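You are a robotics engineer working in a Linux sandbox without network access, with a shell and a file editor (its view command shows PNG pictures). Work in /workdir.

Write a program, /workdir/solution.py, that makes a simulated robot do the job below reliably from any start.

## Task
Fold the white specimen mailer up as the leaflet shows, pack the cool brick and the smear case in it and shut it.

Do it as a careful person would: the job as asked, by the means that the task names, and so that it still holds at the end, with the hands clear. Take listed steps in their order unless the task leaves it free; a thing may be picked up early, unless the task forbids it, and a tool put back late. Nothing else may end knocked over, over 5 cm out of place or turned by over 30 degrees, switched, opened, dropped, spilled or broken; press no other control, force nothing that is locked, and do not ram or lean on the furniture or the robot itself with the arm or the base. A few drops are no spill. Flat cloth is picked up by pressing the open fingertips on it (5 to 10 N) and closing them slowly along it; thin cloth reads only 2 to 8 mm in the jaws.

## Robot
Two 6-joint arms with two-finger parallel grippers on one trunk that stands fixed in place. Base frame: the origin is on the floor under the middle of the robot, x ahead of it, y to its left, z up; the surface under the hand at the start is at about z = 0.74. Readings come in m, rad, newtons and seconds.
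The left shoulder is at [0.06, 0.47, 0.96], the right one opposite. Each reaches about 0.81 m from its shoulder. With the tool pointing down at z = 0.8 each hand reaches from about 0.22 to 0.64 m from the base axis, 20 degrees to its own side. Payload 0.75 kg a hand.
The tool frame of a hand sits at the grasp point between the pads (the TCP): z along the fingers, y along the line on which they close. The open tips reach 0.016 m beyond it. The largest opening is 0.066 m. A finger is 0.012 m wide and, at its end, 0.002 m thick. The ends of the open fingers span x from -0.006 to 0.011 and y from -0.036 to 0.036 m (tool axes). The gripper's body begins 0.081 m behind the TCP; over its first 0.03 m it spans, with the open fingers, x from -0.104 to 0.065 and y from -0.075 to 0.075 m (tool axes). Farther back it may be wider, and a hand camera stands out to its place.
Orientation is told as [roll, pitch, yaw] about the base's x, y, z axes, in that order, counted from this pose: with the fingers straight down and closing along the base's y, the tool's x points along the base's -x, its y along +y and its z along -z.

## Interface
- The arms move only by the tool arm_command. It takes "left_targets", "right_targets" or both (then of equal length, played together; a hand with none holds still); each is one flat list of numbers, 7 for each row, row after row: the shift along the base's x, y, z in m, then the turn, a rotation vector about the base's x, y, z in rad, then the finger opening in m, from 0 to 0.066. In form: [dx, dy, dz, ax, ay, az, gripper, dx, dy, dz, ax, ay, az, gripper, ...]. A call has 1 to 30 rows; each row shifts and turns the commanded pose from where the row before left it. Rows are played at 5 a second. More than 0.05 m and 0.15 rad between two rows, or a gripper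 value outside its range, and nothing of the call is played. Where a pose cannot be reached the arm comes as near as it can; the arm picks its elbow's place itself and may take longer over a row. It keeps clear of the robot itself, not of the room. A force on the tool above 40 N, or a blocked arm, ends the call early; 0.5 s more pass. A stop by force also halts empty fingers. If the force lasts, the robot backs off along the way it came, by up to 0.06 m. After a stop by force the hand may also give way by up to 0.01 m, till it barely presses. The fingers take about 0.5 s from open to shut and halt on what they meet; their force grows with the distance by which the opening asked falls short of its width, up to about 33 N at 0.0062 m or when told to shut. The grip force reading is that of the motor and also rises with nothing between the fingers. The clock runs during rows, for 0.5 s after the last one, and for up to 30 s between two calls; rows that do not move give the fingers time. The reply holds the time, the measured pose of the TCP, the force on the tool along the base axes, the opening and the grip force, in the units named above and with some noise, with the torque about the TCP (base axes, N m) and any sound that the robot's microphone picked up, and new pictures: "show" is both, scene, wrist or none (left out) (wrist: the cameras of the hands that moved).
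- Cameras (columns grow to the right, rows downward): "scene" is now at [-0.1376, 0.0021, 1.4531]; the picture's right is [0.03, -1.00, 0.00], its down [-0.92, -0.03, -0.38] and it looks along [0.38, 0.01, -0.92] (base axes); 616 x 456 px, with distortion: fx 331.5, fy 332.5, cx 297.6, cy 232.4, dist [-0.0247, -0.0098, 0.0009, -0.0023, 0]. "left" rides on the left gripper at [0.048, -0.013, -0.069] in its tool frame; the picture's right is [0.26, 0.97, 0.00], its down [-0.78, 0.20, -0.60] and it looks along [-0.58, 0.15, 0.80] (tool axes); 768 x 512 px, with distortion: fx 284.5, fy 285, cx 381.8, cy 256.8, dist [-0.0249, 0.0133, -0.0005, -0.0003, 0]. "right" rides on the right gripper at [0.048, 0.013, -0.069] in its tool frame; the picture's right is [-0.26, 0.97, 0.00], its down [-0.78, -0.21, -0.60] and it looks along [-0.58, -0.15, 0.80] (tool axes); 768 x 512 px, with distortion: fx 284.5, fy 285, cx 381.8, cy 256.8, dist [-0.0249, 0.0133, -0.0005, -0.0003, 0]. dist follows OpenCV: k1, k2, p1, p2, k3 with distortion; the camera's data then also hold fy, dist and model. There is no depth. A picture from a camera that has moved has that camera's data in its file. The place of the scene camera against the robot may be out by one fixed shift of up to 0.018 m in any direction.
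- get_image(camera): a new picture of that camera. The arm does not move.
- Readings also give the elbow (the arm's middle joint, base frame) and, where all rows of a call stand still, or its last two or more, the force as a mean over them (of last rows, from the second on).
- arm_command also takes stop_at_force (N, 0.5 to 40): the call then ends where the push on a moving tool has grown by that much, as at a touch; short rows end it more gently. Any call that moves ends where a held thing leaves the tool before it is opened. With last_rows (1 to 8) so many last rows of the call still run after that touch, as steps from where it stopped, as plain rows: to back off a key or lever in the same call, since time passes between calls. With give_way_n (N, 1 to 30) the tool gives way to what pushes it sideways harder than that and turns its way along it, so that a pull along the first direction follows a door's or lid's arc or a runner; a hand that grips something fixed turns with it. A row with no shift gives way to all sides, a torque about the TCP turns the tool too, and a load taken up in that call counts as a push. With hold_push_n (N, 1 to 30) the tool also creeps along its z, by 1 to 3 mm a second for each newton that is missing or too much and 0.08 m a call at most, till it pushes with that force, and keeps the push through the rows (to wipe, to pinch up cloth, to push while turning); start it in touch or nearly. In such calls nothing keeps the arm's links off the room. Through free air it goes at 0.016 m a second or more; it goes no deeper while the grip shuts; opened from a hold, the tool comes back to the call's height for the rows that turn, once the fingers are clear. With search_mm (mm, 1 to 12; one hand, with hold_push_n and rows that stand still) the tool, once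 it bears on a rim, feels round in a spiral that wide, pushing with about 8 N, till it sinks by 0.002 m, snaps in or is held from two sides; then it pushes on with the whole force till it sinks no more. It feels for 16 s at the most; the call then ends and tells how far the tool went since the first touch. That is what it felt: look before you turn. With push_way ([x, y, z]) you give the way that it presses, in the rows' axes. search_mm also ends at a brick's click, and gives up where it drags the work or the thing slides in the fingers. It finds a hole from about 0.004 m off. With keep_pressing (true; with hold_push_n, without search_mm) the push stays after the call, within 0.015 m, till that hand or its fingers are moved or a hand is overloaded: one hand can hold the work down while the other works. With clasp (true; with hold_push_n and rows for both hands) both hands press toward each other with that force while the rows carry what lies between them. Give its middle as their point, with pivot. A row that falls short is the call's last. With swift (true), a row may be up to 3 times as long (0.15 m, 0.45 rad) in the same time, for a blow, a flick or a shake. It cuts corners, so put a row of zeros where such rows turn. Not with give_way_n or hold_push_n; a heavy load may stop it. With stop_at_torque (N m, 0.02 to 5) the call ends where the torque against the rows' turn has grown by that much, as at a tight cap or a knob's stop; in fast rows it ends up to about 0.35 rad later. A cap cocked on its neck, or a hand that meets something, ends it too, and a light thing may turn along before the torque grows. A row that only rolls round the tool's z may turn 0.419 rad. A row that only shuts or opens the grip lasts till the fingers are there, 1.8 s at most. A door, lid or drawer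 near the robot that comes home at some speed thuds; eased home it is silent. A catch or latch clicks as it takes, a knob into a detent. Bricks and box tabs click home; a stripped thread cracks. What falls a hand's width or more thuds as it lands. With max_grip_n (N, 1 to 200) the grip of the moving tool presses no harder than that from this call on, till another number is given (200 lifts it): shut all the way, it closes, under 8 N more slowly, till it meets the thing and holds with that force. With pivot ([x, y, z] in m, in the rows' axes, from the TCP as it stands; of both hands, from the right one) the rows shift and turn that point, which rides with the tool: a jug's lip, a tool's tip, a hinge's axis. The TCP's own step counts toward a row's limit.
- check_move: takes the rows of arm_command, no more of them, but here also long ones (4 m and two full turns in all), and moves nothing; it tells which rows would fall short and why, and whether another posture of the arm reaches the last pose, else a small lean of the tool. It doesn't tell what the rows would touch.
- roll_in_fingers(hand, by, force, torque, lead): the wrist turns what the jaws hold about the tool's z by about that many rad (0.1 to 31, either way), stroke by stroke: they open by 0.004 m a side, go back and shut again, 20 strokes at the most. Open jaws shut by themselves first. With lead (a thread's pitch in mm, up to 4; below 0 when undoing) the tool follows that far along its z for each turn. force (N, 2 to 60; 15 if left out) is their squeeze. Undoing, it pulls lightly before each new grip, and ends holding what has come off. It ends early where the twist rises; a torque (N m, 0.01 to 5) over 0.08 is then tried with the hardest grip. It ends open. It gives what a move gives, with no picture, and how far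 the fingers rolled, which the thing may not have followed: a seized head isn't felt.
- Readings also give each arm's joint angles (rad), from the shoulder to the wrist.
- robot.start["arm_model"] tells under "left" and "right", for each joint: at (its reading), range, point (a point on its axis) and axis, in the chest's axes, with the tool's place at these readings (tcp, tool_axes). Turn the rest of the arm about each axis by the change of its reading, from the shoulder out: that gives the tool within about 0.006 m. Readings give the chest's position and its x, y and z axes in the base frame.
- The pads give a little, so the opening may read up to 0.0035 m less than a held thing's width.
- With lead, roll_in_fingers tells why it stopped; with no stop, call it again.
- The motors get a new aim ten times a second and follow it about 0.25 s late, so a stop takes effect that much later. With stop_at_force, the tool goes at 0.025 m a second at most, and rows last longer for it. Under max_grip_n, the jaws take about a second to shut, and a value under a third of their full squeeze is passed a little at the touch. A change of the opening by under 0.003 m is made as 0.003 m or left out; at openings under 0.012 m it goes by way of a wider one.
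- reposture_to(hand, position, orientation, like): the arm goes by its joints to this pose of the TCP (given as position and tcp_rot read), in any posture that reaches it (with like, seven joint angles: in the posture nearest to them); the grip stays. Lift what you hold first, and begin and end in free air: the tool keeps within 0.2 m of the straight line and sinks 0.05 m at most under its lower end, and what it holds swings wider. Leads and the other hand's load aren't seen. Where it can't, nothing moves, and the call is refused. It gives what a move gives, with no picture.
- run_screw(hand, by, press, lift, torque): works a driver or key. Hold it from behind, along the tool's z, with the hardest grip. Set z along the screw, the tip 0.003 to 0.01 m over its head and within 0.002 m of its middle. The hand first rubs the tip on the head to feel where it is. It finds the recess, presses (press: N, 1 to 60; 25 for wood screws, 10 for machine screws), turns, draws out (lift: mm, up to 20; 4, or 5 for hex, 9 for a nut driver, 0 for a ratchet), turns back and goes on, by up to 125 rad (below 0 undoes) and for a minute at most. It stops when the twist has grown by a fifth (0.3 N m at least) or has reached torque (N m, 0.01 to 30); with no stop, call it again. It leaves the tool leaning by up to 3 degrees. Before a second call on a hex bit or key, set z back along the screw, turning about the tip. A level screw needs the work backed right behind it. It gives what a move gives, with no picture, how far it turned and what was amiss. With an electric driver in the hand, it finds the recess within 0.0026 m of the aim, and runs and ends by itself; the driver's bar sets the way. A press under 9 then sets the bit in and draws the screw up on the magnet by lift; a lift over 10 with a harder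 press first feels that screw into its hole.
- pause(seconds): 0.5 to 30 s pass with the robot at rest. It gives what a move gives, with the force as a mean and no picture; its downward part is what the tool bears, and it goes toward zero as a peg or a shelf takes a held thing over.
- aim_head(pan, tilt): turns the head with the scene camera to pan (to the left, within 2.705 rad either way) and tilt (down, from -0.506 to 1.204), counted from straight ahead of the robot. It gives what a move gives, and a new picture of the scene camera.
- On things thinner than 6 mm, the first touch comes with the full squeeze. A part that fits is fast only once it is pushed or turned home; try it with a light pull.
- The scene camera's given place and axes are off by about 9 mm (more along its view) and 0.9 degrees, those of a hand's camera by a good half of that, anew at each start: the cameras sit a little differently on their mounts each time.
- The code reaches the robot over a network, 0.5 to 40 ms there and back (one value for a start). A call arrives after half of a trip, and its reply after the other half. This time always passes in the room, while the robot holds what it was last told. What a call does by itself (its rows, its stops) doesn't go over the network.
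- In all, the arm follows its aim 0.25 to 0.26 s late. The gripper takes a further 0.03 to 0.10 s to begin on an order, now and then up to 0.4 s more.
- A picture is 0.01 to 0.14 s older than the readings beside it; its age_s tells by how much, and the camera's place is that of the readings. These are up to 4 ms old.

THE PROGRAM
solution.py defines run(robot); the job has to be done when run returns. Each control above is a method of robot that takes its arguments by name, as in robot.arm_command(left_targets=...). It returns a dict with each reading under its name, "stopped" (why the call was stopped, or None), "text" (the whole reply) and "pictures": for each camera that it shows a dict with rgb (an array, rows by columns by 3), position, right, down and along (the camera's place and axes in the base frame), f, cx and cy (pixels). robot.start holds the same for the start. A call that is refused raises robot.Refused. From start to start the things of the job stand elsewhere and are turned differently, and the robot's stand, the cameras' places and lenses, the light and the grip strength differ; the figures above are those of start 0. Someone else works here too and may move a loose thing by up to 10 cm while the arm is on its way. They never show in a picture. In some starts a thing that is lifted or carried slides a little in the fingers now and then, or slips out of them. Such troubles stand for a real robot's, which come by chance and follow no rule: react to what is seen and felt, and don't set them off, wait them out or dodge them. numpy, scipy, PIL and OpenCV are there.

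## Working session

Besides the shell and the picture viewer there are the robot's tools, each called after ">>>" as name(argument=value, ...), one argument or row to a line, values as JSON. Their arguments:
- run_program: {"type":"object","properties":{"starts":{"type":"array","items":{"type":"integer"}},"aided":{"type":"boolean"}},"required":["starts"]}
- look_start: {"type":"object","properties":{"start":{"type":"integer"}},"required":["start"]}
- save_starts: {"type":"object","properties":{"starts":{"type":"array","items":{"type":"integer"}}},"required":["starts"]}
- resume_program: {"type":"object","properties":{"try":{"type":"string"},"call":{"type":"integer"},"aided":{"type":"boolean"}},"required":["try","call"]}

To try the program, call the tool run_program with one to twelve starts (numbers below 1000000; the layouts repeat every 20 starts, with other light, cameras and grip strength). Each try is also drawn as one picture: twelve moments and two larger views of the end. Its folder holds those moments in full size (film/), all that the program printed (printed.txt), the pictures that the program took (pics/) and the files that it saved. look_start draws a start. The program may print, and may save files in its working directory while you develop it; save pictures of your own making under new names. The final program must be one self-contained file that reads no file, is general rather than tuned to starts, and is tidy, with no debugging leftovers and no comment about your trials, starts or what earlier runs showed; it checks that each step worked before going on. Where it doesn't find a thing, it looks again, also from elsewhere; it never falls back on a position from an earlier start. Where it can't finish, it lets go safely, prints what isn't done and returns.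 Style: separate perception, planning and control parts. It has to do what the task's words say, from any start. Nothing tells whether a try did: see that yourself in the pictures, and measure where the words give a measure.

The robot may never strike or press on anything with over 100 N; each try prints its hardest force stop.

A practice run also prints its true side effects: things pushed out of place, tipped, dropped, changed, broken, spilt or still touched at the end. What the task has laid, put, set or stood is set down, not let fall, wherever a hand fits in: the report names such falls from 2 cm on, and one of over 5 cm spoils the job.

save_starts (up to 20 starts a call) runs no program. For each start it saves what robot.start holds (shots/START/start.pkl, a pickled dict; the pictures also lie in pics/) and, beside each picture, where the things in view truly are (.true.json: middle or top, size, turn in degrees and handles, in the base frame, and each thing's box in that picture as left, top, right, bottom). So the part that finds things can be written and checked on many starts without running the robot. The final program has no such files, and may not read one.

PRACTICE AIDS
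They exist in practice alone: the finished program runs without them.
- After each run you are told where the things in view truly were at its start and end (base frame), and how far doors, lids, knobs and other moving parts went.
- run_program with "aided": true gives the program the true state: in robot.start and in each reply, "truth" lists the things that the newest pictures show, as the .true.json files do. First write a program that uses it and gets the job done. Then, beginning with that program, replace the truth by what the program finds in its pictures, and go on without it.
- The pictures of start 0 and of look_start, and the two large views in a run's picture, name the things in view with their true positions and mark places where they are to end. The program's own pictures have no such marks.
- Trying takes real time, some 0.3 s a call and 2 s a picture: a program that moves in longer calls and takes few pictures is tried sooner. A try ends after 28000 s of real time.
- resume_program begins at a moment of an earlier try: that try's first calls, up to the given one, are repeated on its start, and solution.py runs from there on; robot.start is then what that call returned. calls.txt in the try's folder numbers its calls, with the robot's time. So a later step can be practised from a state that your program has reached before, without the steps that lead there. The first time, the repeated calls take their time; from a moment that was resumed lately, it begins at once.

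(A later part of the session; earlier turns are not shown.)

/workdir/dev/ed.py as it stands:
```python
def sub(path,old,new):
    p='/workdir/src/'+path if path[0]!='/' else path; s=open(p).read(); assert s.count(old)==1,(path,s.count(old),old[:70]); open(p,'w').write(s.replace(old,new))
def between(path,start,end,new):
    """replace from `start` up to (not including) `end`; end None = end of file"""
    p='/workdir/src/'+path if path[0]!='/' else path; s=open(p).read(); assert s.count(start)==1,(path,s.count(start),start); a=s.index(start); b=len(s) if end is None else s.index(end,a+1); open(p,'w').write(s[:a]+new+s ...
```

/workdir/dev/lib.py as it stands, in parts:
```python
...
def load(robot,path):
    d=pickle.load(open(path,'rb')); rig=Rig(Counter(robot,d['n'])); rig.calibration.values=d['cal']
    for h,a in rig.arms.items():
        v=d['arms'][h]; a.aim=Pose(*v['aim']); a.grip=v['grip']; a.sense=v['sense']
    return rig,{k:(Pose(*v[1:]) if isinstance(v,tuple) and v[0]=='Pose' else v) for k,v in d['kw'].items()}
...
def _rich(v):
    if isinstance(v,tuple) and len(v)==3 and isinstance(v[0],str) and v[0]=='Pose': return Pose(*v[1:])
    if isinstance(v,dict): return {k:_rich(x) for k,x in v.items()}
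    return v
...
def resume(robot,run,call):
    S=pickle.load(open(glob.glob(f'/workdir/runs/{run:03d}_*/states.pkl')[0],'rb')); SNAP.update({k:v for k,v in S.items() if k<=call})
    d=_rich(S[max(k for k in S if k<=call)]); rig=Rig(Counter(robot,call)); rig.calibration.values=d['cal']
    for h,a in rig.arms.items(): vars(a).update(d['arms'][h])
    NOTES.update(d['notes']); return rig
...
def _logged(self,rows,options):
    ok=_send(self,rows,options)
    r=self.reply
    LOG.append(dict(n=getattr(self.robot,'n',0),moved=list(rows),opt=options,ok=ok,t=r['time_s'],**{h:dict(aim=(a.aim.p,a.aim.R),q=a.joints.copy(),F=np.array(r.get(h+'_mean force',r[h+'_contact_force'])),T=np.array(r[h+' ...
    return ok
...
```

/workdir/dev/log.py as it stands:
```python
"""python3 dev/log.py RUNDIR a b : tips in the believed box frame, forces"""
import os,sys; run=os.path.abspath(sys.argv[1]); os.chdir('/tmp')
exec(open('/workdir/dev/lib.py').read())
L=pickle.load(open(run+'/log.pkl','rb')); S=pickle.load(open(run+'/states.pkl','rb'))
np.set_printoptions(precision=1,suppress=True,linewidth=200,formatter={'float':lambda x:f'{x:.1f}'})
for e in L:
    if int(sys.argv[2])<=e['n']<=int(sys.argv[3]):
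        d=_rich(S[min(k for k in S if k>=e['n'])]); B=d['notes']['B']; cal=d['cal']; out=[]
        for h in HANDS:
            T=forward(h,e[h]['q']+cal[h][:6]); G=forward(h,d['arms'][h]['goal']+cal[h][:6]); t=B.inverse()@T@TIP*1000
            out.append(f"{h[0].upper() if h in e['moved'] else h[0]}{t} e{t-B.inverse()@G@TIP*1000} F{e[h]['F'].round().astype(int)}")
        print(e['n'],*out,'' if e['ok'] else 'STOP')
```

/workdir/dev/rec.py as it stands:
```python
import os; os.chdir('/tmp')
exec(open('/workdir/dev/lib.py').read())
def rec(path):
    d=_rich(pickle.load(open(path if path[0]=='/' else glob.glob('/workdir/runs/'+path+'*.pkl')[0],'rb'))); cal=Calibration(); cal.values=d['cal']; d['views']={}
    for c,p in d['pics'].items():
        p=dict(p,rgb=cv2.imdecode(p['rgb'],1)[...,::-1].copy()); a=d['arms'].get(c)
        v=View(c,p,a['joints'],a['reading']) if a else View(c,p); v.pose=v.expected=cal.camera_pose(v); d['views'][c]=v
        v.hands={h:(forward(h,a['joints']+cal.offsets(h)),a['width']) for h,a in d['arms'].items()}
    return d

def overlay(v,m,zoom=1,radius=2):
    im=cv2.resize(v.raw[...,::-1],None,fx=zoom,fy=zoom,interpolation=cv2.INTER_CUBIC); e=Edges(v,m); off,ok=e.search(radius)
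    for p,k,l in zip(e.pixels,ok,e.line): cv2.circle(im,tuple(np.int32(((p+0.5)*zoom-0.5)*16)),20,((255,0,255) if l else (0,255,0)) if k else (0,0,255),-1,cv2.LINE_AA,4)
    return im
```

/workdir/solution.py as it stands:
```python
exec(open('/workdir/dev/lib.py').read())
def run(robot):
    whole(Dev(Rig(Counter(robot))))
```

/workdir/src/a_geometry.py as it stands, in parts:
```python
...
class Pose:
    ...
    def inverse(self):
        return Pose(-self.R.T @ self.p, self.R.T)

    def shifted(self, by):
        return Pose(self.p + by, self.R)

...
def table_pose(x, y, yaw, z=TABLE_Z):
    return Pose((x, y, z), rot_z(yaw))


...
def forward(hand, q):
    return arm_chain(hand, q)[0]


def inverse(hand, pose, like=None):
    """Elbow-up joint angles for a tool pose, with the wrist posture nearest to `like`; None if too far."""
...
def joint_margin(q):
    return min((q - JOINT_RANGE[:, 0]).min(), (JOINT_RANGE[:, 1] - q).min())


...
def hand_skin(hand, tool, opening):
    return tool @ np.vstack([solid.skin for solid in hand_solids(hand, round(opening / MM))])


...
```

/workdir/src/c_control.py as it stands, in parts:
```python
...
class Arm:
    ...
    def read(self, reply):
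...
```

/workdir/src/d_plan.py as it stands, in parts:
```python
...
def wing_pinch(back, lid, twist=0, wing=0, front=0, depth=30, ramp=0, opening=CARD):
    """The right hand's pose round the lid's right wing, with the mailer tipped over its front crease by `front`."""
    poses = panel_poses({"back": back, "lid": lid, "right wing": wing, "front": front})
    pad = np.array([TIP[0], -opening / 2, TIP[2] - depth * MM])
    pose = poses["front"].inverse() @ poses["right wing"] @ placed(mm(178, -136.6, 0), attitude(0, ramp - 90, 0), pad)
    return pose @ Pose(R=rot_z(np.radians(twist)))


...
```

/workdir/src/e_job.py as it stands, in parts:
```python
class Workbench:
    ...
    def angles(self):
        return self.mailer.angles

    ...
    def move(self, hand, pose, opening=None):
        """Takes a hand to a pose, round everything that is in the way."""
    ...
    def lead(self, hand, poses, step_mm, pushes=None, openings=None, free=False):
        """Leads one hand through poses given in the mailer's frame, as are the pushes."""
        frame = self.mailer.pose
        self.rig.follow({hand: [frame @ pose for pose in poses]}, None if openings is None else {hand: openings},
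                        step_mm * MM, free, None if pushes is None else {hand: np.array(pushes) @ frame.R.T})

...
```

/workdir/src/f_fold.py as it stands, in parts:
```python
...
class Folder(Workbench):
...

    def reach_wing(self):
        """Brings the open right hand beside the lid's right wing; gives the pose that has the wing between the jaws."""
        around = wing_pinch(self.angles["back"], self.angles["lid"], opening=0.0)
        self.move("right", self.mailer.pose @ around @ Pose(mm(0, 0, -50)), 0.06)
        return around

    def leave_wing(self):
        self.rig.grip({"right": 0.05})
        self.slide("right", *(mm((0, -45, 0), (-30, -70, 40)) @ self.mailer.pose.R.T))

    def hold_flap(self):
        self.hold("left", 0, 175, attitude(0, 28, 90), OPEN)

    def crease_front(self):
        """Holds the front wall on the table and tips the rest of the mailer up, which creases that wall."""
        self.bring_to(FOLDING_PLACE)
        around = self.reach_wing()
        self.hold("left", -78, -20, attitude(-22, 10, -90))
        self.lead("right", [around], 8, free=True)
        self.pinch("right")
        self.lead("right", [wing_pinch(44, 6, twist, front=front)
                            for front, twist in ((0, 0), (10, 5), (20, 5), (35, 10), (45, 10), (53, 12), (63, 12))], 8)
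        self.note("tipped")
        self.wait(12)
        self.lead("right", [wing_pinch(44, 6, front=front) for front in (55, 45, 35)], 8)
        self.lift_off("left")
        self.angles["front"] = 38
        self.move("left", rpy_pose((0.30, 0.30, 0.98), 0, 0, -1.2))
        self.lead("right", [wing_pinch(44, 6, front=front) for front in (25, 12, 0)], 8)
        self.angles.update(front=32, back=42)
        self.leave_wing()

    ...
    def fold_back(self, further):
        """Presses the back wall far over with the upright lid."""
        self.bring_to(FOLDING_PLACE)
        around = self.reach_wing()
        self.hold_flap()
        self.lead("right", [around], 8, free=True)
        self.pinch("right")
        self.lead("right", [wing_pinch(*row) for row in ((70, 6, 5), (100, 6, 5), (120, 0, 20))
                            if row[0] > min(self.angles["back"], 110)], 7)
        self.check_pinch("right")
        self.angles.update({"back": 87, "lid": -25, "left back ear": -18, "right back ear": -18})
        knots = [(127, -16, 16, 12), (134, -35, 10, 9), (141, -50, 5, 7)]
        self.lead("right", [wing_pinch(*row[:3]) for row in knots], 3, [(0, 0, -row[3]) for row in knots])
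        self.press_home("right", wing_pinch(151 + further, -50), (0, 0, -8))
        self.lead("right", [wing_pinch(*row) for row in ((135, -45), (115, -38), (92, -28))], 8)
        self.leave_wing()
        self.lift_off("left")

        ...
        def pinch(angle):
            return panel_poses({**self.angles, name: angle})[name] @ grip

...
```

```bash
cd /workdir && cat > /tmp/t.py <<'E'
exec(open('/workdir/dev/rec.py').read())
def info(B,P,w=0.003):
    T=B@P; q=inverse('right',T); A=hand_skin('right',T,w)
    if q is None: return 'None'
    return f"m{joint_margin(q):.2f} q2={q[1]:.2f} q6={q[5]:.2f} leaf{1000*((LEAFLET_FOOT-A[:,0])*0.87+(A[:,2]-0.74)*0.48).min():.0f} tab{1000*(A[:,2].min()-0.74):.0f}"
for y in (0,0.03,-0.03):
  for yaw in (4,0,-6,-12,-18):
    B=table_pose(0.41,y,np.radians(yaw))
    print(y,yaw,'|',info(B,wing_pinch(34,4,opening=0.0),0.06),'|',info(B,wing_pinch(100,6,5)),'|',info(B,wing_pinch(120,0,20)),'|',info(B,wing_pinch(155,-50)),'|',info(B,wing_pinch(44,6,12,front=63)))
E
python3 /tmp/t.py
```

```text
0 4 | m-0.08 q2=1.30 q6=-1.27 leaf-33 tab1 | m0.28 q2=0.85 q6=-2.78 leaf114 tab54 | m0.18 q2=0.83 q6=-2.87 leaf137 tab41 | m0.04 q2=0.88 q6=-3.01 leaf137 tab20 | m0.30 q2=0.45 q6=-2.75 leaf227 tab150
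0 0 | m0.01 q2=1.21 q6=-1.39 leaf-19 tab1 | m0.20 q2=0.81 q6=-2.85 leaf129 tab54 | m0.11 q2=0.80 q6=-2.94 leaf151 tab41 | m-0.03 q2=0.85 q6=-3.08 leaf152 tab20 | m0.24 q2=0.41 q6=-2.81 leaf241 tab150
0 -6 | m0.11 q2=1.11 q6=-1.56 leaf1 tab1 | m0.10 q2=0.76 q6=-2.96 leaf148 tab54 | m0.01 q2=0.77 q6=-3.04 leaf170 tab41 | m-0.05 q2=0.82 q6=3.10 leaf170 tab20 | m0.15 q2=0.36 q6=-2.90 leaf260 tab150
0 -12 | m0.19 q2=1.03 q6=-1.70 leaf22 tab1 | m-0.00 q2=0.72 q6=-3.06 leaf168 tab54 | m-0.08 q2=0.74 q6=-3.13 leaf190 tab41 | m0.04 q2=0.80 q6=3.02 leaf190 tab20 | m0.06 q2=0.32 q6=-3.00 leaf279 tab150
0 -18 | m0.25 q2=0.97 q6=-1.84 leaf46 tab1 | m-0.08 q2=0.69 q6=3.13 leaf188 tab54 | m-0.02 q2=0.72 q6=3.07 leaf209 tab41 | m0.10 q2=0.79 q6=2.95 leaf209 tab20 | m-0.04 q2=0.29 q6=-3.10 leaf298 tab150
0.03 4 | m-0.13 q2=1.35 q6=-1.22 leaf-33 tab1 | m0.30 q2=0.87 q6=-2.75 leaf114 tab54 | m0.20 q2=0.85 q6=-2.85 leaf137 tab41 | m0.07 q2=0.89 q6=-2.99 leaf137 tab20 | m0.32 q2=0.47 q6=-2.74 leaf227 tab150
0.03 0 | m-0.02 q2=1.24 q6=-1.36 leaf-19 tab1 | m0.22 q2=0.83 q6=-2.83 leaf129 tab54 | m0.13 q2=0.82 q6=-2.92 leaf151 tab41 | m-0.00 q2=0.87 q6=-3.06 leaf152 tab20 | m0.25 q2=0.44 q6=-2.80 leaf241 tab150
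0.03 -6 | m0.09 q2=1.13 q6=-1.54 leaf1 tab1 | m0.11 q2=0.78 q6=-2.94 leaf148 tab54 | m0.03 q2=0.78 q6=-3.02 leaf170 tab41 | m-0.07 q2=0.84 q6=3.13 leaf170 tab20 | m0.16 q2=0.39 q6=-2.90 leaf260 tab150
0.03 -12 | m0.17 q2=1.05 q6=-1.69 leaf22 tab1 | m0.01 q2=0.74 q6=-3.04 leaf168 tab54 | m-0.06 q2=0.76 q6=-3.11 leaf190 tab41 | m0.01 q2=0.81 q6=3.04 leaf190 tab20 | m0.05 q2=0.35 q6=-3.00 leaf279 tab150
0.03 -18 | m0.24 q2=0.98 q6=-1.83 leaf46 tab1 | m-0.08 q2=0.71 q6=-3.14 leaf188 tab54 | m-0.04 q2=0.74 q6=3.09 leaf209 tab41 | m0.08 q2=0.80 q6=2.97 leaf209 tab20 | m-0.05 q2=0.33 q6=-3.10 leaf298 tab150
-0.03 4 | m-0.05 q2=1.27 q6=-1.30 leaf-33 tab1 | m0.26 q2=0.83 q6=-2.80 leaf114 tab54 | m0.16 q2=0.82 q6=-2.90 leaf137 tab41 | m0.02 q2=0.86 q6=-3.04 leaf137 tab20 | m0.29 q2=0.42 q6=-2.76 leaf227 tab150
-0.03 0 | m0.03 q2=1.19 q6=-1.42 leaf-19 tab1 | m0.19 q2=0.79 q6=-2.87 leaf129 tab54 | m0.09 q2=0.79 q6=-2.96 leaf151 tab41 | m-0.05 q2=0.84 q6=-3.10 leaf152 tab20 | m0.24 q2=0.38 q6=-2.82 leaf241 tab150
-0.03 -6 | m0.13 q2=1.09 q6=-1.57 leaf1 tab1 | m0.08 q2=0.75 q6=-2.97 leaf148 tab54 | m-0.01 q2=0.75 q6=-3.06 leaf170 tab41 | m-0.03 q2=0.81 q6=3.08 leaf170 tab20 | m0.15 q2=0.33 q6=-2.90 leaf260 tab150
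-0.03 -12 | m0.20 q2=1.02 q6=-1.71 leaf22 tab1 | m-0.02 q2=0.71 q6=-3.07 leaf168 tab54 | m-0.07 q2=0.73 q6=3.13 leaf190 tab41 | m0.06 q2=0.79 q6=2.99 leaf190 tab20 | m0.06 q2=0.29 q6=-2.99 leaf279 tab150
-0.03 -18 | m0.27 q2=0.96 q6=-1.84 leaf46 tab1 | m-0.07 q2=0.68 q6=3.12 leaf188 tab54 | m0.00 q2=0.72 q6=3.05 leaf209 tab41 | m0.13 q2=0.79 q6=2.92 leaf209 tab20 | m-0.03 q2=0.26 q6=-3.09 leaf298 tab150
```

```bash
cd /workdir && cat > /tmp/t.py <<'E'
exec(open('/workdir/dev/rec.py').read())
def info(B,P,w=0.003):
    T=B@P; q=inverse('right',T); A=hand_skin('right',T,w)
    if q is None: return 'None'
    return f"m{joint_margin(q):.2f} leaf{1000*((LEAFLET_FOOT-A[:,0])*0.87+(A[:,2]-0.74)*0.48).min():.0f} tab{1000*(A[:,2].min()-0.74):.0f}"
for x in (0.39,0.36,0.33):
  for y in (0.04,):
   for yaw in (0,6,12,18):
    B=table_pose(x,y,np.radians(yaw))
    print(x,y,yaw,'|',info(B,wing_pinch(37,4,opening=0.0),0.06),'|',info(B,wing_pinch(120,0,20)),'|',info(B,wing_pinch(155,-50)))
E
python3 /tmp/t.py
```

```text
0.39 0.04 0 | m0.05 leaf5 tab8 | m0.09 leaf169 tab41 | m-0.05 leaf169 tab20
0.39 0.04 6 | m-0.08 leaf-16 tab8 | m0.20 leaf147 tab41 | m0.06 leaf147 tab20
0.39 0.04 12 | None | m0.30 leaf123 tab41 | m0.17 leaf120 tab20
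0.39 0.04 18 | None | m0.26 leaf93 tab41 | m0.22 leaf90 tab20
0.36 0.04 0 | m0.13 leaf31 tab8 | m0.02 leaf195 tab41 | m-0.06 leaf195 tab20
0.36 0.04 6 | m0.03 leaf10 tab8 | m0.12 leaf173 tab41 | m-0.02 leaf173 tab20
0.36 0.04 12 | m-0.12 leaf-9 tab8 | m0.22 leaf150 tab41 | m0.09 leaf146 tab20
0.36 0.04 18 | None | m0.31 leaf119 tab41 | m0.19 leaf116 tab20
0.33 0.04 0 | m0.19 leaf57 tab8 | m-0.05 leaf221 tab41 | m0.01 leaf221 tab20
0.33 0.04 6 | m0.10 leaf36 tab8 | m0.04 leaf199 tab41 | m-0.08 leaf199 tab20
0.33 0.04 12 | m-0.01 leaf17 tab8 | m0.15 leaf176 tab41 | m0.01 leaf173 tab20
0.33 0.04 18 | m-0.18 leaf1 tab8 | m0.25 leaf145 tab41 | m0.11 leaf142 tab20
```

```bash
cd /workdir && python3 - <<'E'
exec(open('/workdir/dev/ed.py').read())
f='f_fold.py'
between(f,'    def reach_wing','    def leave_wing','''    def reach_wing(self):
        """Brings the open right hand beside the lid's right wing; gives the pose that has the wing between the jaws."""
        back, lid = self.angles["back"], self.angles["lid"]
        around = wing_pinch(back, lid, ramp=np.interp(back + lid, (45, 65), (25, 0)), opening=0.0)
        self.move("right", self.mailer.pose @ around.shifted(mm(0, -55, 0)), 0.06)
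        return around

    def pinch_wing(self, around):
        back, lid = self.angles["back"], self.angles["lid"]
        self.lead("right", [around], 8, free=True)
        self.lead("right", [wing_pinch(max(back, 52), lid, opening=0.0)], 6, openings=[0.012])
        self.pinch("right")

''')
sub(f,'''        self.lead("right", [around], 8, free=True)
        self.pinch("right")
        self.lead("right", [wing_pinch(44, 6, twist, front=front)
                            for front, twist in ((0, 0), (10, 5),''','''        self.pinch_wing(around)
        self.lead("right", [wing_pinch(44, 6, twist, front=front)
                            for front, twist in ((10, 5),''')
sub(f,'''[wing_pinch(44, 6, front=front) for front in (25, 12, 0)], 8)''','''[wing_pinch(back, 6, front=front) for front, back in ((25, 44), (12, 46), (0, 49))], 8)''')
sub(f,'''        self.lead("right", [around], 8, free=True)
        self.pinch("right")
        self.lead("right", [wing_pinch(*row) for row in ((70, 6, 5), (100, 6, 5), (120, 0, 20))''','''        self.pinch_wing(around)
        self.lead("right", [wing_pinch(*row) for row in ((70, 6, 5), (100, 6, 16), (120, -2, 28))''')
sub(f,'[(127, -16, 16, 12),','[(127, -17, 20, 12),')
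sub(f,'wing_pinch(151 + further, -50)','wing_pinch(151 + further, -55, 6 + further)')
sub(f,'((135, -45), (115, -38), (92, -28))','((135, -47), (115, -38), (92, -28))')
E
python3 dev/dry.py 2>&1 | grep -E "hand|platform|leaflet|table|margin|pitch|reach |dry|Error|line|UNF|DONE" | cut -c1-170
```

```text
  ! hold:185 land:165 left platform 5
  ! hold:185 land:167 left platform 4
  ! crease_front:153 lift_off:198 left platform 4
  ! close_side:321 roll_flap:354 right hand -0 body/RI=-10
  ! close_side:321 roll_flap:354 left hand -0 body/LI=-10
  ! <lambda>:82 shut_lid:495 left platform 7
DONE
dry ok 321 calls 9.3 s
```

>>> run_program(
  starts=[3,8,16],
  aided=true,
)

```text
start 3: the program ran to its end; ended at 1588 s after 656 calls; force stops 0; side effects: none; picture: runs/071_start3/film.png
truly, at the start (base frame, m): white specimen mailer middle [0.325, -0.107, 0.741], turned -93.0 degrees; cool brick middle [0.267, 0.186, 0.748], turned -101.0 degrees; white specimen mailer inside top [0.329, -0.107, 0.743], turned -93.0 degrees; smear case middle [0.313, -0.568, 0.748], turned 140.0 degrees; white specimen mailer right inner wall middle [0.313, -0.299, 0.741], turned to 0.0 degrees (shut 90.0, open 0.0); white specimen mailer right wall top middle [0.315, -0.267, 0.741], turned to 0.0 degrees (shut 90.0, open 0.0); white specimen mailer left outer wall middle [0.333, 0.02, 0.741], turned to -0.0 degrees (shut 90.0, open 0.0); white specimen mailer left front ear middle [0.248, 0.017, 0.741], turned to -0.0 degrees (shut 90.0, open 0.0); white specimen mailer left wall top middle [0.335, 0.052, 0.741], turned to 0.0 degrees (shut 90.0, open 0.0); white specimen mailer right outer wall middle [0.317, -0.235, 0.741], turned to -0.0 degrees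 (shut 90.0, open 0.0); white specimen mailer left inner wall middle [0.337, 0.084, 0.741], turned to 0.0 degrees (shut 90.0, open 0.0); white specimen mailer right back ear middle [0.402, -0.232, 0.741], turned to 0.0 degrees (shut 90.0, open 0.0); white specimen mailer left back ear middle [0.416, 0.007, 0.741], turned to 0.0 degrees (shut 90.0, open 0.0); white specimen mailer front wall middle [0.24, -0.102, 0.741], turned to 0.0 degrees (shut 90.0, open 0.0); white specimen mailer right front ear middle [0.234, -0.222, 0.741], turned to -0.0 degrees (shut 90.0, open 0.0); white specimen mailer right lid wing middle [0.489, -0.226, 0.741], turned to 0.0 degrees (shut 90.0, open 0.0)
truly, at the end (base frame, m): white specimen mailer middle [0.404, 0.008, 0.741], turned -92.0 degrees; cool brick middle [0.404, 0.002, 0.751], turned -91.0 degrees; white specimen mailer inside top [0.408, 0.008, 0.743], turned -92.0 degrees; smear case middle [0.405, 0.005, 0.768], turned -92.0 degrees; white specimen mailer left lid wing middle [0.406, 0.094, 0.819], turned to 92.9 degrees (shut 90.0, open 0.0); white specimen mailer left wall top middle [0.408, 0.103, 0.8], turned to 80.8 degrees (shut 90.0, open 0.0); white specimen mailer left outer wall middle [0.408, 0.107, 0.771], turned to 89.6 degrees (shut 90.0, open 0.0); white specimen mailer right lid wing middle [0.4, -0.078, 0.819], turned to 92.7 degrees (shut 90.0, open 0.0); white specimen mailer left inner wall middle [0.407, 0.099, 0.772], turned to 98.4 degrees (shut 90.0, open 0.0); white specimen mailer right wall top middle [0.401, -0.087, 0.8], turned to 87.5 degrees (shut 90.0, open 0.0); white specimen mailer right outer wall middle [0.401, -0.09, 0.771], turned to 89.5 degrees (shut 90.0, open 0.0); white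 specimen mailer tuck flap middle [0.351, 0.01, 0.863], turned to 55.3 degrees (shut 90.0, open 0.0); white specimen mailer lid middle [0.418, 0.008, 0.835], turned to 49.2 degrees (shut 90.0, open 0.0); white specimen mailer front wall middle [0.348, 0.01, 0.77], turned to 90.7 degrees (shut 90.0, open 0.0)
truly, parts that move: white specimen mailer right inner wall turns from 90 (shut) to 0 (open) degrees: 0 at the start, -0.1 to 110.3 on the way, 91.8 at the end; white specimen mailer right wall top turns from 90 (shut) to 0 (open) degrees: 0 at the start, 0 to 88.7 on the way, 87.5 at the end; white specimen mailer left outer wall turns from 90 (shut) to 0 (open) degrees: -0 at the start, -4 to 90.5 on the way, 89.6 at the end; white specimen mailer left front ear turns from 90 (shut) to 0 (open) degrees: -0 at the start, -26.1 to 150.8 on the way, 89.5 at the end; white specimen mailer left wall top turns from 90 (shut) to 0 (open) degrees: 0 at the start, -0.3 to 81 on the way, 80.8 at the end; white specimen mailer right outer wall turns from 90 (shut) to 0 (open) degrees: -0 at the start, -0 to 90.5 on the way, 89.5 at the end; white specimen mailer left inner wall turns from 90 (shut) to 0 (open) degrees: 0 at the start, 0 to 109.9 on the way, 98.4 at the end; white specimen mailer right back ear turns from 90 (shut) to 0 (open) degrees: 0 at the start, -69.1 to 153.6 on the way, 89.5 at the end

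@0 find mailer: 14 strains max 12.7
@50 find cool brick:
@51 find smear case:
@52 set cool brick aside: #54 3mm 1°; z 0.3, #64 2mm 0°;
@64 crease back wall: z -0.2 -0.4, #77 311 16 -15°; z -0.0, z 0.9, #107 311 16 -14° back=37 lid=2;
@107 crease front wall: z -1.2 -0.4, #120 406 4 -2°; z 0.0, #142 405 4 -4° front=33 back=37 lid=2;
@142 fold back wall up: z -0.9 -0.0, #154 405 2 -1°; z -1.1, #184 395 -1 -4° front=34 back=77 lid=-26;
@184 fold back wall up AGAIN: z -0.7 0.0, #196 406 3 -2°; z -1.0, #223 396 0 -4° front=33 back=78 lid=-27;
@223 fold back wall up AGAIN: z -0.6 -0.3, #235 404 0 -0°; z -1.1, #259 395 -2 -3° front=34 back=81 lid=-31;
@259 fold back wall up AGAIN: z -0.9 -0.2, #271 406 0 -1°; z -0.9, #294 399 -1 -3° front=34 back=81 lid=-33;
@294 fold front wall up: z -1.1, #314 406 -2 -2° front=86 back=82 lid=-32 LFE=-9 LBE=-39 RFE=-9 RBE=-39;
@314 fold left ears in: z 0.3, #337 407 0 -2° front=80 back=83 lid=-34 LFE=88 LBE=91;
@337 fold right ears in: z -0.8, #359 406 -1 -2° front=78 back=82 lid=-33 RFE=88 RBE=90;
@359 stand walls upright: z -1.1, #380 407 -1 -2° front=87 back=92 lid=-32;
@380 lift right flap: z -0.4, z 0.7, #398 405 0 -1° RO=-1 RI=12;
@398 raise right wall: z -0.2, #416 406 -1 -1° RO=50 RI=13;
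@416 latch right wall: z -0.3, <425 rslip> <429 click, click> #438 402 2 1° front=88 back=91 lid=-32 RO=88 RI=92;
@438 lift left flap: z 0.3, z -0.3, #456 395 -1 -2° LO=-1 LI=11;
@456 raise left wall: z 0.3, #474 388 -2 -4° LO=49 LI=15;
@474 latch left wall: z 0.2, <483 lslip> <487 click, click> #496 382 -6 -7° front=89 back=92 lid=-37 LO=87 LI=104;
@496 pack cool brick: #498 2mm 0°; #504 382 -6 -7°; z 1.6, #513 1mm 2°; #517 381 -5 -7° front=89 back=91 lid=-36;
@517 pack smear case: #519 5mm 2°; #525 381 -4 -7°; z -1.4, #535 2mm 1°; #539 381 -5 -7° front=89 back=92 lid=-37;
@539 fold tuck flap: #551 406 4 0°; #573 407 3 1° lid=-37 tuck=65;
@573 fold right wing in: #601 408 2 1° lid=-39 RW=93;
@601 fold left wing in: #629 408 4 1° lid=-40 LW=93;
@629 shut lid: z -1.0, <642 lslip> #654 405 15 -1° front=75(true 91) back=94 lid=88(true 49) tuck=88(true 55);
DONE

start 8: the program ran to its end; ended at 128 s after 86 calls; force stops 0; side effects: none; picture: runs/071_start8/film.png
truly, at the start (base frame, m): white specimen mailer middle [0.27, -0.028, 0.741], turned -74.0 degrees; cool brick middle [0.23, 0.35, 0.748], turned -82.0 degrees; white specimen mailer inside top [0.274, -0.026, 0.743], turned -74.0 degrees; smear case middle [0.459, -0.21, 0.748], turned -139.0 degrees; white specimen mailer left lid wing middle [0.403, 0.124, 0.741], turned to 0.0 degrees (shut 90.0, open 0.0); white specimen mailer right outer wall middle [0.305, -0.15, 0.741], turned to -0.0 degrees (shut 90.0, open 0.0); white specimen mailer right back ear middle [0.384, -0.119, 0.741], turned to 0.0 degrees (shut 90.0, open 0.0); white specimen mailer left back ear middle [0.317, 0.111, 0.741], turned to 0.0 degrees (shut 90.0, open 0.0); white specimen mailer right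 wall top middle [0.314, -0.181, 0.741], turned to 0.0 degrees (shut 90.0, open 0.0); white specimen mailer right inner wall middle [0.323, -0.212, 0.741], turned to 0.0 degrees (shut 90.0, open 0.0); white specimen mailer back wall middle [0.352, -0.004, 0.741], turned to -0.0 degrees (shut 90.0, open 0.0); white specimen mailer right front ear middle [0.222, -0.166, 0.741], turned to -0.0 degrees (shut 90.0, open 0.0); white specimen mailer right lid wing middle [0.463, -0.085, 0.741], turned to 0.0 degrees (shut 90.0, open 0.0); white specimen mailer left wall top middle [0.225, 0.126, 0.741], turned to 0.0 degrees (shut 90.0, open 0.0); white specimen mailer lid middle [0.433, 0.019, 0.741], turned to -0.0 degrees (shut 90.0, open 0.0); white specimen mailer left inner wall middle [0.217, 0.157, 0.741], turned to 0.0 degrees (shut 90.0, open 0.0)
truly, at the end (base frame, m): white specimen mailer middle [0.27, -0.028, 0.741], turned -74.0 degrees; cool brick middle [0.23, 0.35, 0.748], turned -82.0 degrees; white specimen mailer inside top [0.274, -0.026, 0.743], turned -74.0 degrees; smear case middle [0.459, -0.21, 0.748], turned -139.0 degrees; white specimen mailer right inner wall middle [0.323, -0.212, 0.741], turned to 0.0 degrees (shut 90.0, open 0.0); white specimen mailer right wall top middle [0.314, -0.181, 0.741], turned to 0.0 degrees (shut 90.0, open 0.0); white specimen mailer right front ear middle [0.222, -0.166, 0.741], turned to -0.0 degrees (shut 90.0, open 0.0); white specimen mailer right outer wall middle [0.305, -0.15, 0.741], turned to -0.0 degrees (shut 90.0, open 0.0); white specimen mailer left inner wall middle [0.217, 0.157, 0.741], turned to 0.0 degrees (shut 90.0, open 0.0); white specimen mailer left wall top middle [0.225, 0.126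, 0.741], turned to 0.0 degrees (shut 90.0, open 0.0); white specimen mailer left back ear middle [0.317, 0.111, 0.741], turned to 0.0 degrees (shut 90.0, open 0.0); white specimen mailer left lid wing middle [0.403, 0.124, 0.741], turned to 0.0 degrees (shut 90.0, open 0.0); white specimen mailer right back ear middle [0.384, -0.119, 0.741], turned to 0.0 degrees (shut 90.0, open 0.0); white specimen mailer left outer wall middle [0.234, 0.095, 0.741], turned to -0.0 degrees (shut 90.0, open 0.0); white specimen mailer right lid wing middle [0.463, -0.085, 0.741], turned to 0.0 degrees (shut 90.0, open 0.0); white specimen mailer front wall middle [0.188, -0.051, 0.741], turned to 0.0 degrees (shut 90.0, open 0.0)
truly, parts that move: white specimen mailer left lid wing turns from 90 (shut) to 0 (open) degrees: 0 at the start, 0 to 0 on the way, 0 at the end; white specimen mailer right outer wall turns from 90 (shut) to 0 (open) degrees: -0 at the start, -0 to -0 on the way, -0 at the end; white specimen mailer right back ear turns from 90 (shut) to 0 (open) degrees: 0 at the start, 0 to 0 on the way, 0 at the end; white specimen mailer left back ear turns from 90 (shut) to 0 (open) degrees: 0 at the start, 0 to 0 on the way, 0 at the end; white specimen mailer right wall top turns from 90 (shut) to 0 (open) degrees: 0 at the start, 0 to 0 on the way, 0 at the end; white specimen mailer right inner wall turns from 90 (shut) to 0 (open) degrees: 0 at the start, 0 to 0 on the way, 0 at the end; white specimen mailer back wall turns from 90 (shut) to 0 (open) degrees: -0 at the start, -0 to -0 on the way, -0 at the end; white specimen mailer right front ear turns from 90 (shut) to 0 (open) degrees: -0 at the start, -0 to -0 on the way, -0 at the end

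@0 find mailer: 14 strains max 8.8
@50 find cool brick:
@51 find smear case:
@52 set cool brick aside: #54 3mm 1°; <55 left hand out of reach, approached as far as the arm can: row 6 (row 6: the arm would meet the robot's body; short by 0.006 m and 0.0 rad)>Setback while trying to set the cool brick aside: the left hand fell short

@56 set cool brick aside AGAIN: #58 0mm 0°; <59 left hand out of reach, approached as far as the arm can: row 7 (row 7: the arm would meet the robot's body; short by 0.007 m and 0.0 rad)>Setback while trying to set the cool brick aside: the left hand fell short

@60 set cool brick aside AGAIN: #62 1mm 1°; <63 left hand out of reach, approached as far as the arm can: row 6 (row 6: the arm would meet the robot's body; short by 0.005 m and 0.0 rad)>Setback while trying to set the cool brick aside: the left hand fell short

@64 set cool brick aside AGAIN: #66 2mm 1°; <67 left hand out of reach, approached as far as the arm can: row 7 (row 7: the arm would meet the robot's body; short by 0.006 m and 0.0 rad)>Setback while trying to set the cool brick aside: the left hand fell short

@68 set cool brick aside AGAIN: #70 2mm 0°; <71 left hand out of reach, approached as far as the arm can: row 7 (row 7: the arm would meet the robot's body; short by 0.009 m and 0.0 rad)>Setback while trying to set the cool brick aside: the left hand fell short

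@72 set cool brick aside AGAIN: #74 1mm 0°; <75 left hand out of reach, approached as far as the arm can: row 7 (row 7: the arm would meet the robot's body; short by 0.01 m and 0.0 rad)>Setback while trying to set the cool brick aside: the left hand fell short

@76 set cool brick aside AGAIN: #78 0mm 1°; <79 left hand out of reach, approached as far as the arm can: row 7 (row 7: the arm would meet the robot's body; short by 0.01 m and 0.0 rad)>Setback while trying to set the cool brick aside: the left hand fell short

@80 set cool brick aside AGAIN: #82 0mm 0°; <83 left hand out of reach, approached as far as the arm can: row 7 (row 7: the arm would meet the robot's body; short by 0.01 m and 0.0 rad)>Setback while trying to set the cool brick aside: the left hand fell short

UNFINISHED set the cool brick aside

start 16: the program ran to its end; ended at 1443 s after 582 calls; force stops 1, the hardest at 40 N; side effects: none; picture: runs/071_start16/film.png
truly, at the start (base frame, m): white specimen mailer middle [0.357, -0.165, 0.741], turned -99.0 degrees; cool brick middle [0.434, 0.214, 0.748], turned -1.0 degrees; white specimen mailer inside top [0.361, -0.166, 0.743], turned -99.0 degrees; smear case middle [0.419, -0.454, 0.748], turned 26.0 degrees; white specimen mailer left inner wall middle [0.386, 0.024, 0.741], turned to 0.0 degrees (shut 90.0, open 0.0); white specimen mailer left wall top middle [0.381, -0.007, 0.741], turned to 0.0 degrees (shut 90.0, open 0.0); white specimen mailer left outer wall middle [0.376, -0.039, 0.741], turned to -0.0 degrees (shut 90.0, open 0.0); white specimen mailer left front ear middle [0.292, -0.034, 0.741], turned to -0.0 degrees (shut 90.0, open 0.0); white specimen mailer right inner wall middle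 [0.329, -0.355, 0.741], turned to 0.0 degrees (shut 90.0, open 0.0); white specimen mailer right wall top middle [0.333, -0.324, 0.741], turned to 0.0 degrees (shut 90.0, open 0.0); white specimen mailer right back ear middle [0.422, -0.297, 0.741], turned to 0.0 degrees (shut 90.0, open 0.0); white specimen mailer left back ear middle [0.458, -0.06, 0.741], turned to 0.0 degrees (shut 90.0, open 0.0); white specimen mailer right outer wall middle [0.338, -0.292, 0.741], turned to -0.0 degrees (shut 90.0, open 0.0); white specimen mailer right lid wing middle [0.509, -0.298, 0.741], turned to 0.0 degrees (shut 90.0, open 0.0); white specimen mailer right front ear middle [0.256, -0.271, 0.741], turned to -0.0 degrees (shut 90.0, open 0.0); white specimen mailer front wall middle [0.273, -0.153, 0.741], turned to 0.0 degrees (shut 90.0, open 0.0)
truly, at the end (base frame, m): white specimen mailer middle [0.415, -0.007, 0.741], turned -85.0 degrees; cool brick middle [0.367, 0.439, 0.748], turned -61.0 degrees; white specimen mailer inside top [0.419, -0.007, 0.743], turned -85.0 degrees; smear case middle [0.419, -0.454, 0.748], turned 26.0 degrees; white specimen mailer left inner wall middle [0.397, 0.183, 0.749], turned to 1.2 degrees (shut 90.0, open 0.0); white specimen mailer right inner wall middle [0.426, -0.127, 0.811], turned to 67.9 degrees (shut 90.0, open 0.0); white specimen mailer right wall top middle [0.428, -0.145, 0.788], turned to 18.4 degrees (shut 90.0, open 0.0); white specimen mailer left wall top middle [0.4, 0.152, 0.746], turned to 1.1 degrees (shut 90.0, open 0.0); white specimen mailer right front ear middle [0.384, -0.109, 0.775], turned to 81.6 degrees (shut 90.0, open 0.0); white specimen mailer right outer wall middle [0.426, -0.125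, 0.763], turned to 47.6 degrees (shut 90.0, open 0.0); white specimen mailer left lid wing middle [0.51, 0.111, 0.837], turned to -0.1 degrees (shut 90.0, open 0.0); white specimen mailer left outer wall middle [0.403, 0.12, 0.744], turned to 4.1 degrees (shut 90.0, open 0.0); white specimen mailer left front ear middle [0.366, 0.084, 0.775], turned to 90.2 degrees (shut 90.0, open 0.0); white specimen mailer left back ear middle [0.442, 0.09, 0.773], turned to 92.0 degrees (shut 90.0, open 0.0); white specimen mailer right lid wing middle [0.53, -0.105, 0.837], turned to 0.8 degrees (shut 90.0, open 0.0); white specimen mailer right back ear middle [0.459, -0.098, 0.773], turned to 89.4 degrees (shut 90.0, open 0.0)
truly, parts that move: white specimen mailer left inner wall turns from 90 (shut) to 0 (open) degrees: 0 at the start, 0 to 2.1 on the way, 1.2 at the end; white specimen mailer left wall top turns from 90 (shut) to 0 (open) degrees: 0 at the start, -0.3 to 2.7 on the way, 1.1 at the end; white specimen mailer left outer wall turns from 90 (shut) to 0 (open) degrees: -0 at the start, -4.4 to 10.7 on the way, 4.1 at the end; white specimen mailer left front ear turns from 90 (shut) to 0 (open) degrees: -0 at the start, -27.3 to 152.1 on the way, 90.2 at the end; white specimen mailer right inner wall turns from 90 (shut) to 0 (open) degrees: 0 at the start, -0.1 to 120.8 on the way, 67.9 at the end; white specimen mailer right wall top turns from 90 (shut) to 0 (open) degrees: 0 at the start, 0 to 69.5 on the way, 18.4 at the end; white specimen mailer right back ear turns from 90 (shut) to 0 (open) degrees: 0 at the start, -71.5 to 157.1 on the way, 89.4 at the end; white specimen mailer left back ear turns from 90 (shut) to 0 (open) degrees: 0 at the start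, -71.5 to 154.9 on the way, 92 at the end

@0 find mailer: 14 strains max 4.7
@50 find cool brick:
@51 find smear case:
@52 set cool brick aside: #54 2mm 0°; z 1.8, #66 1mm 1°;
@66 crease back wall: z -0.2 0.1, #79 316 5 -12°; z -0.1 0.3, #91 305 21 -15°; z -0.5, z 1.3,Setback while trying to crease the back wall: the right hand does not hold the card
 #117 303 27 -14° back=-0 lid=0;
@117 crease back wall AGAIN: z -0.5, z 1.2, #148 302 28 -14° back=36 lid=2;
@148 crease front wall: z -0.3 -0.1, #161 406 3 -1°; z -1.0, #183 402 2 -3° front=34 back=36 lid=2;
@183 fold back wall up: z 0.4, #208 392 2 -6° front=34 back=77 lid=-27;
@208 fold back wall up AGAIN: z -0.3 0.2, #220 404 1 -1°; z 0.3, #247 397 0 -3° front=34 back=81 lid=-29;
@247 fold back wall up AGAIN: z 0.2, #270 389 -2 -5° front=34 back=82 lid=-32;
@270 fold back wall up AGAIN: z -0.5 0.1, #282 406 2 -1°; z 0.3, #305 400 0 -3° front=34 back=83 lid=-33;
@305 fold front wall up: z 0.1, #324 402 1 -2° front=87 back=83 lid=-33 LFE=-13 LBE=-41 RFE=-13 RBE=-41;
@324 fold left ears in: z 0.5, #347 403 1 -2° front=82 back=83 lid=-34 LFE=89 LBE=91;
@347 fold right ears in: z -0.0, #369 404 1 -2° front=79 back=83 lid=-34 RFE=90 RBE=93;
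@369 stand walls upright: z 0.3, #389 404 0 -2° front=88 back=92 lid=-31;
@389 lift right flap: z -0.3, z 0.8, #407 403 0 -2° RO=-2 RI=11;
@407 raise right wall: z -0.3, #425 403 1 -2° RO=49 RI=14;
@425 latch right wall: z -0.1, <434 rslip> <440 stopped in row 1 (left hand): the force on the tool passed its limit at 40 N (the readings are from after the stop)>Setback while trying to latch the right wall: stopped in row 1 (left hand): the force on the tool passed its limit at 40 N (the readings are from after the stop); the commanded pose is now the measured one
 #447 401 5 -3° front=83 back=90 lid=-34 RO=49 RI=59;
@447 latch right wall AGAIN: z -0.0, <455 rslip> #478 402 12 -0° front=83 back=87 lid=-37 RO=48 RI=46;
@478 latch right wall AGAIN: z -0.1, #508 405 14 1° front=75 back=86 lid=-39 RO=46(true 50) RI=47;
@508 latch right wall AGAIN: z -0.3, #538 405 23 3° front=73 back=84 lid=-41 RO=48(true 51) RI=82;
@538 latch right wall AGAIN: z -0.4 0.3, #550 409 -1 3°; z -0.5, #580 411 -4 6° front=74 back=82 lid=-40 RO=43(true 48) RI=48;
UNFINISHED latch the right wall
```

```bash
cd /workdir; cp -r src snaps/s071; echo latch16; python3 dev/log.py runs/071_start16 428 441 | cut -c1-150; echo latch3; python3 dev/log.py runs/071_start3 420 432 | cut -c1-150; echo pry; python3 dev/log.py runs/071_start16 97 104 | cut -c1-150;  python3 dev/log.py runs/071_start16 123 130 | cut -c1-150; echo lid;  python3 dev/log.py runs/071_start3 633 648 | cut -c1-150
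```

```text
latch16
latch3
pry
lidTraceback (most recent call last):
  File "/workdir/dev/log.py", line 4, in <module>
    L=pickle.load(open(run+'/log.pkl','rb')); S=pickle.load(open(run+'/states.pkl','rb'))
                       ~~~^~~~~~~~~~~
TypeError: unsupported operand type(s) for +: 'function' and 'str'
Traceback (most recent call last):
  File "/workdir/dev/log.py", line 4, in <module>
    L=pickle.load(open(run+'/log.pkl','rb')); S=pickle.load(open(run+'/states.pkl','rb'))
                       ~~~^~~~~~~~~~~
TypeError: unsupported operand type(s) for +: 'function' and 'str'
Traceback (most recent call last):
  File "/workdir/dev/log.py", line 4, in <module>
    L=pickle.load(open(run+'/log.pkl','rb')); S=pickle.load(open(run+'/states.pkl','rb'))
                       ~~~^~~~~~~~~~~
TypeError: unsupported operand type(s) for +: 'function' and 'str'
Traceback (most recent call last):
  File "/workdir/dev/log.py", line 4, in <module>
    L=pickle.load(open(run+'/log.pkl','rb')); S=pickle.load(open(run+'/states.pkl','rb'))
                       ~~~^~~~~~~~~~~
TypeError: unsupported operand type(s) for +: 'function' and 'str'
Traceback (most recent call last):
  File "/workdir/dev/log.py", line 4, in <module>
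    L=pickle.load(open(run+'/log.pkl','rb')); S=pickle.load(open(run+'/states.pkl','rb'))
                       ~~~^~~~~~~~~~~
TypeError: unsupported operand type(s) for +: 'function' and 'str'
```

```bash
cd /workdir && cat > dev/log.py <<'E'
"""python3 dev/log.py RUN a b [a b ...]: tips in the believed box frame, errors, forces, widths"""
import os,sys; RUN='/workdir/runs/'+sys.argv[1].replace('runs/',''); os.chdir('/tmp')
exec(open('/workdir/dev/lib.py').read())
L=pickle.load(open(RUN+'/log.pkl','rb')); S=pickle.load(open(RUN+'/states.pkl','rb')); R=np.array(sys.argv[2:],int).reshape(-1,2)
f=lambda v,n=0:','.join(f'{x:.{n}f}' for x in v)
for e in L:
    if any(a<=e['n']<=b for a,b in R):
        d=_rich(S[min(k for k in S if k>=e['n'])]); B=d['notes']['B']; cal=d['cal']; out=[]
        for h in HANDS:
            T=forward(h,e[h]['q']+cal[h][:6]); G=forward(h,d['arms'][h]['goal']+cal[h][:6]); t=B.inverse()@T@TIP*1000; err=t-B.inverse()@G@TIP*1000
            out.append(f"{h[0].upper() if h in e['moved'] else h[0]} {f(t)}"+(f" e{f(err,1)}" if abs(err).max()>0.5 else '')+f" F{f(e[h]['F'])}"+(f" w{e[h]['w']*1000:.1f}" if 'w' in e[h] and h in e['moved'] else '')+' |')
        print(e['n'],*out,'' if e['ok'] is True or e['ok'] is None else 'STOP')
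E
sed -i "s/sense=a.sense.copy()) for h,a in self.arms.items()}))/sense=a.sense.copy(),w=a.width) for h,a in self.arms.items()}))/" dev/lib.py
echo latch16; python3 dev/log.py 071_start16 429 441; echo latch3; python3 dev/log.py 071_start3 420 432; echo pry; python3 dev/log.py 071_start16 97 104 123 130; echo lid;  python3 dev/log.py 071_start3 633 648
```

```text
latch16
429 L -16,37,4 F2,-4,19 | r -66,-141,174 F4,2,0 | 
430 l -17,38,4 e-0.7,0.6,-0.2 F3,-5,18 | R -10,-217,87 F0,-0,1 | 
431 l -17,38,4 e-0.7,0.6,-0.2 F4,-5,17 | R -10,-218,61 F1,1,3 | 
432 l -17,38,4 e-0.7,0.7,-0.2 F3,-6,17 | R -9,-78,71 e1.7,-2.5,6.8 F-3,-4,2 | 
433 l -17,38,4 e-0.7,0.7,-0.2 F4,-5,17 | R -10,-77,66 e1.5,-1.2,1.9 F-2,-6,3 | 
434 l -17,39,5 e-0.7,2.2,0.0 F-2,2,7 | R -7,-91,8 e0.2,1.7,0.5 F2,1,0 | STOP
435 L -17,39,4 e-0.7,2.2,-0.4 F2,-4,18 | R -7,-91,9 e-0.1,1.7,1.4 F2,5,-3 | 
436 l -17,39,4 e-0.8,2.1,-0.4 F3,-2,18 | R -8,-91,30 F2,5,-4 | 
437 l -17,39,4 e-0.8,2.1,-0.4 F2,-2,18 | R -8,-93,30 e-0.4,-2.3,-0.2 F2,4,-1 | 
438 l -16,39,4 e-0.5,2.2,-0.5 F3,-3,16 | R -8,-93,30 e-2.7,2.2,8.8 F-10,-7,23 | 
439 l -17,39,4 e-0.9,2.0,-0.2 F1,0,20 | R -8,-93,31 e-0.4,-0.3,0.9 F-1,-1,-9 | 
440 l -17,39,5 F-0,1,21 | R -7,-91,33 F-1,-0,-8 | STOP
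441 l -17,39,6 F-0,-0,1 | R -26,-91,107 F-0,0,-3 | 
latch3
420 L -16,39,4 e-0.3,1.9,-0.3 F0,-3,17 | r -66,-140,174 F4,4,-0 | 
421 l -16,39,4 e-0.3,1.9,-0.3 F1,-3,17 | R -10,-217,86 F1,1,2 | 
422 l -16,39,4 e-0.3,1.9,-0.3 F2,-2,16 | R -11,-216,61 F0,1,2 | 
423 l -16,39,4 e-0.3,2.0,-0.3 F-0,-2,17 | R -9,-79,71 e2.3,-3.5,6.9 F-3,-4,3 | 
424 l -16,39,4 e-0.3,2.0,-0.3 F-0,-2,17 | R -9,-77,66 e2.3,-1.7,1.6 F-2,-6,3 | 
425 l -16,41,5 e0.4,3.6,-0.0 F-1,3,6 | R -5,-92,8 e1.4,0.1,0.5 F-0,0,-1 | STOP
426 L -16,40,4 e0.4,3.5,-0.5 F1,-1,18 | R -4,-93,9 e2.7,-0.6,1.2 F2,3,-3 | 
427 l -16,41,4 e0.3,3.5,-0.5 F0,0,18 | R -6,-94,31 F2,6,-5 | 
428 l -16,41,4 e0.2,3.5,-0.5 F-0,-1,18 | R -6,-94,31 e-0.4,0.0,0.6 F2,5,-1 | 
429 l -15,41,4 e0.6,3.6,-0.6 F0,-4,17 | R -5,-93,26 e0.1,1.6,5.5 F-3,-1,16 | 
430 l -16,41,4 e0.4,3.5,-0.5 F0,0,21 | R -5,-94,26 F1,1,-1 | 
431 l -16,41,4 e0.4,3.5,-0.5 F-1,0,20 | R -5,-93,28 e0.2,0.3,1.3 F1,2,-3 | 
432 l -16,41,4 e0.4,3.5,-0.5 F-1,-1,20 | R -3,-92,84 F-0,1,-3 | 
pry
97 l -10,10,5 e-1.9,0.2,-0.4 F2,-4,14 | R 188,-97,17 F1,0,1 | 
98 l -10,10,4 e-2.0,0.4,-0.5 F2,-4,14 | R 188,-97,11 e-0.2,-1.7,1.1 F-9,-6,12 | 
99 l -10,10,4 e-2.1,0.4,-0.5 F2,-4,15 | R 188,-97,11 e-0.5,-1.6,0.2 F-3,-1,3 | 
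100 L -12,12,4 e-3.6,1.8,-0.7 F-1,-2,18 | R 179,-95,12 e-3.4,-1.3,0.4 F11,-4,0 | 
101 L -12,13,4 e-4.4,2.5,-0.6 F0,1,17 | R 120,-93,119 e-9.4,0.8,-8.2 F4,4,-2 | 
102 L -12,13,4 e-4.4,2.5,-0.6 F-0,2,19 | R 119,-92,122 e-10.7,1.1,-5.3 F4,4,-1 | 
104 L -12,12,4 e-4.3,2.4,-0.6 F-0,2,20 | R 170,-95,64 e-2.0,-1.4,-2.8 F-3,-2,2 | 
123 l -9,11,4 e-0.8,1.3,-0.5 F2,-1,15 | R 186,-98,12 F-3,-2,2 | 
124 l -9,11,4 e-0.7,1.3,-0.5 F1,0,15 | R 189,-94,12 e0.7,1.1,1.5 F-6,-6,6 | 
125 l -9,11,4 e-0.8,1.3,-0.5 F0,0,16 | R 189,-95,11 F1,1,-2 | 
126 L -10,12,5 e-2.0,2.3,-0.4 F-4,2,20 | R 180,-93,12 e-2.5,0.9,0.6 F10,-3,-2 | 
127 L -10,12,4 e-2.2,2.1,-0.6 F-1,3,22 | R 123,-88,124 e-6.7,5.4,-3.4 F4,4,-2 | 
128 L -10,12,4 e-2.2,2.1,-0.6 F-1,5,21 | R 120,-88,128 e-9.0,5.2,0.7 F4,4,-1 | 
130 L -10,12,4 e-2.1,2.1,-0.6 F-1,3,21 | R 174,-92,69 e1.6,1.7,2.4 F-4,-3,2 | 
lid
633 l -65,139,174 F4,-4,-1 | R -17,-90,62 e-1.5,0.9,-1.1 F2,2,20 | 
634 l -65,139,174 F4,-3,-1 | R -16,-90,62 e-1.5,0.6,0.0 F1,1,20 | 
635 L 106,40,169 F-6,4,0 | r -16,-90,62 e-1.5,0.6,0.0 F0,0,20 | 
636 L 112,4,114 F-5,6,1 | r -16,-90,62 e-1.5,0.6,-0.1 F0,0,20 | 
637 L -45,-6,131 e7.4,-5.5,11.2 F-1,4,-0 | r -17,-90,62 e-1.6,0.7,0.0 F-1,1,20 | 
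638 L -58,-5,117 e-5.5,-4.7,-3.1 F-2,5,0 | r -17,-90,62 e-1.6,0.7,0.0 F1,0,20 | 
639 L -36,-9,98 e-7.5,-3.5,-6.1 F-3,-0,3 | r -17,-90,62 e-1.5,0.6,-0.1 F2,0,19 | 
640 L -35,-6,98 e-5.8,-1.0,-6.8 F-3,-3,4 | r -17,-90,62 e-1.5,0.6,-0.1 F0,1,20 | 
641 L -29,-3,98 e-0.6,2.7,-6.8 F-3,-2,4 | r -16,-90,62 e-1.5,0.5,-0.1 F-1,1,19 | 
642 L -36,-2,83 e5.0,3.9,-0.8 F-2,2,2 | r -17,-90,62 e-1.5,0.7,-0.1 F0,1,3 | STOP
643 L -32,-2,87 e8.8,3.5,3.5 F-3,-4,-0 | R -16,-90,62 e-1.4,0.6,-0.1 F-0,1,16 | 
644 L -56,1,92 e7.6,1.1,5.6 F-1,6,1 | r -16,-90,62 e-1.4,0.7,-0.0 F-0,1,18 | 
645 L -62,1,81 e6.2,0.5,5.8 F-2,5,2 | r -16,-90,62 e-1.4,0.7,-0.0 F1,1,18 | 
646 l -62,1,81 e6.0,0.5,5.8 F-2,6,1 | R -15,-90,89 F2,2,-4 | 
647 L -67,1,62 e3.8,0.7,3.5 F2,-4,14 | r -15,-90,89 F4,1,-4 | 
```

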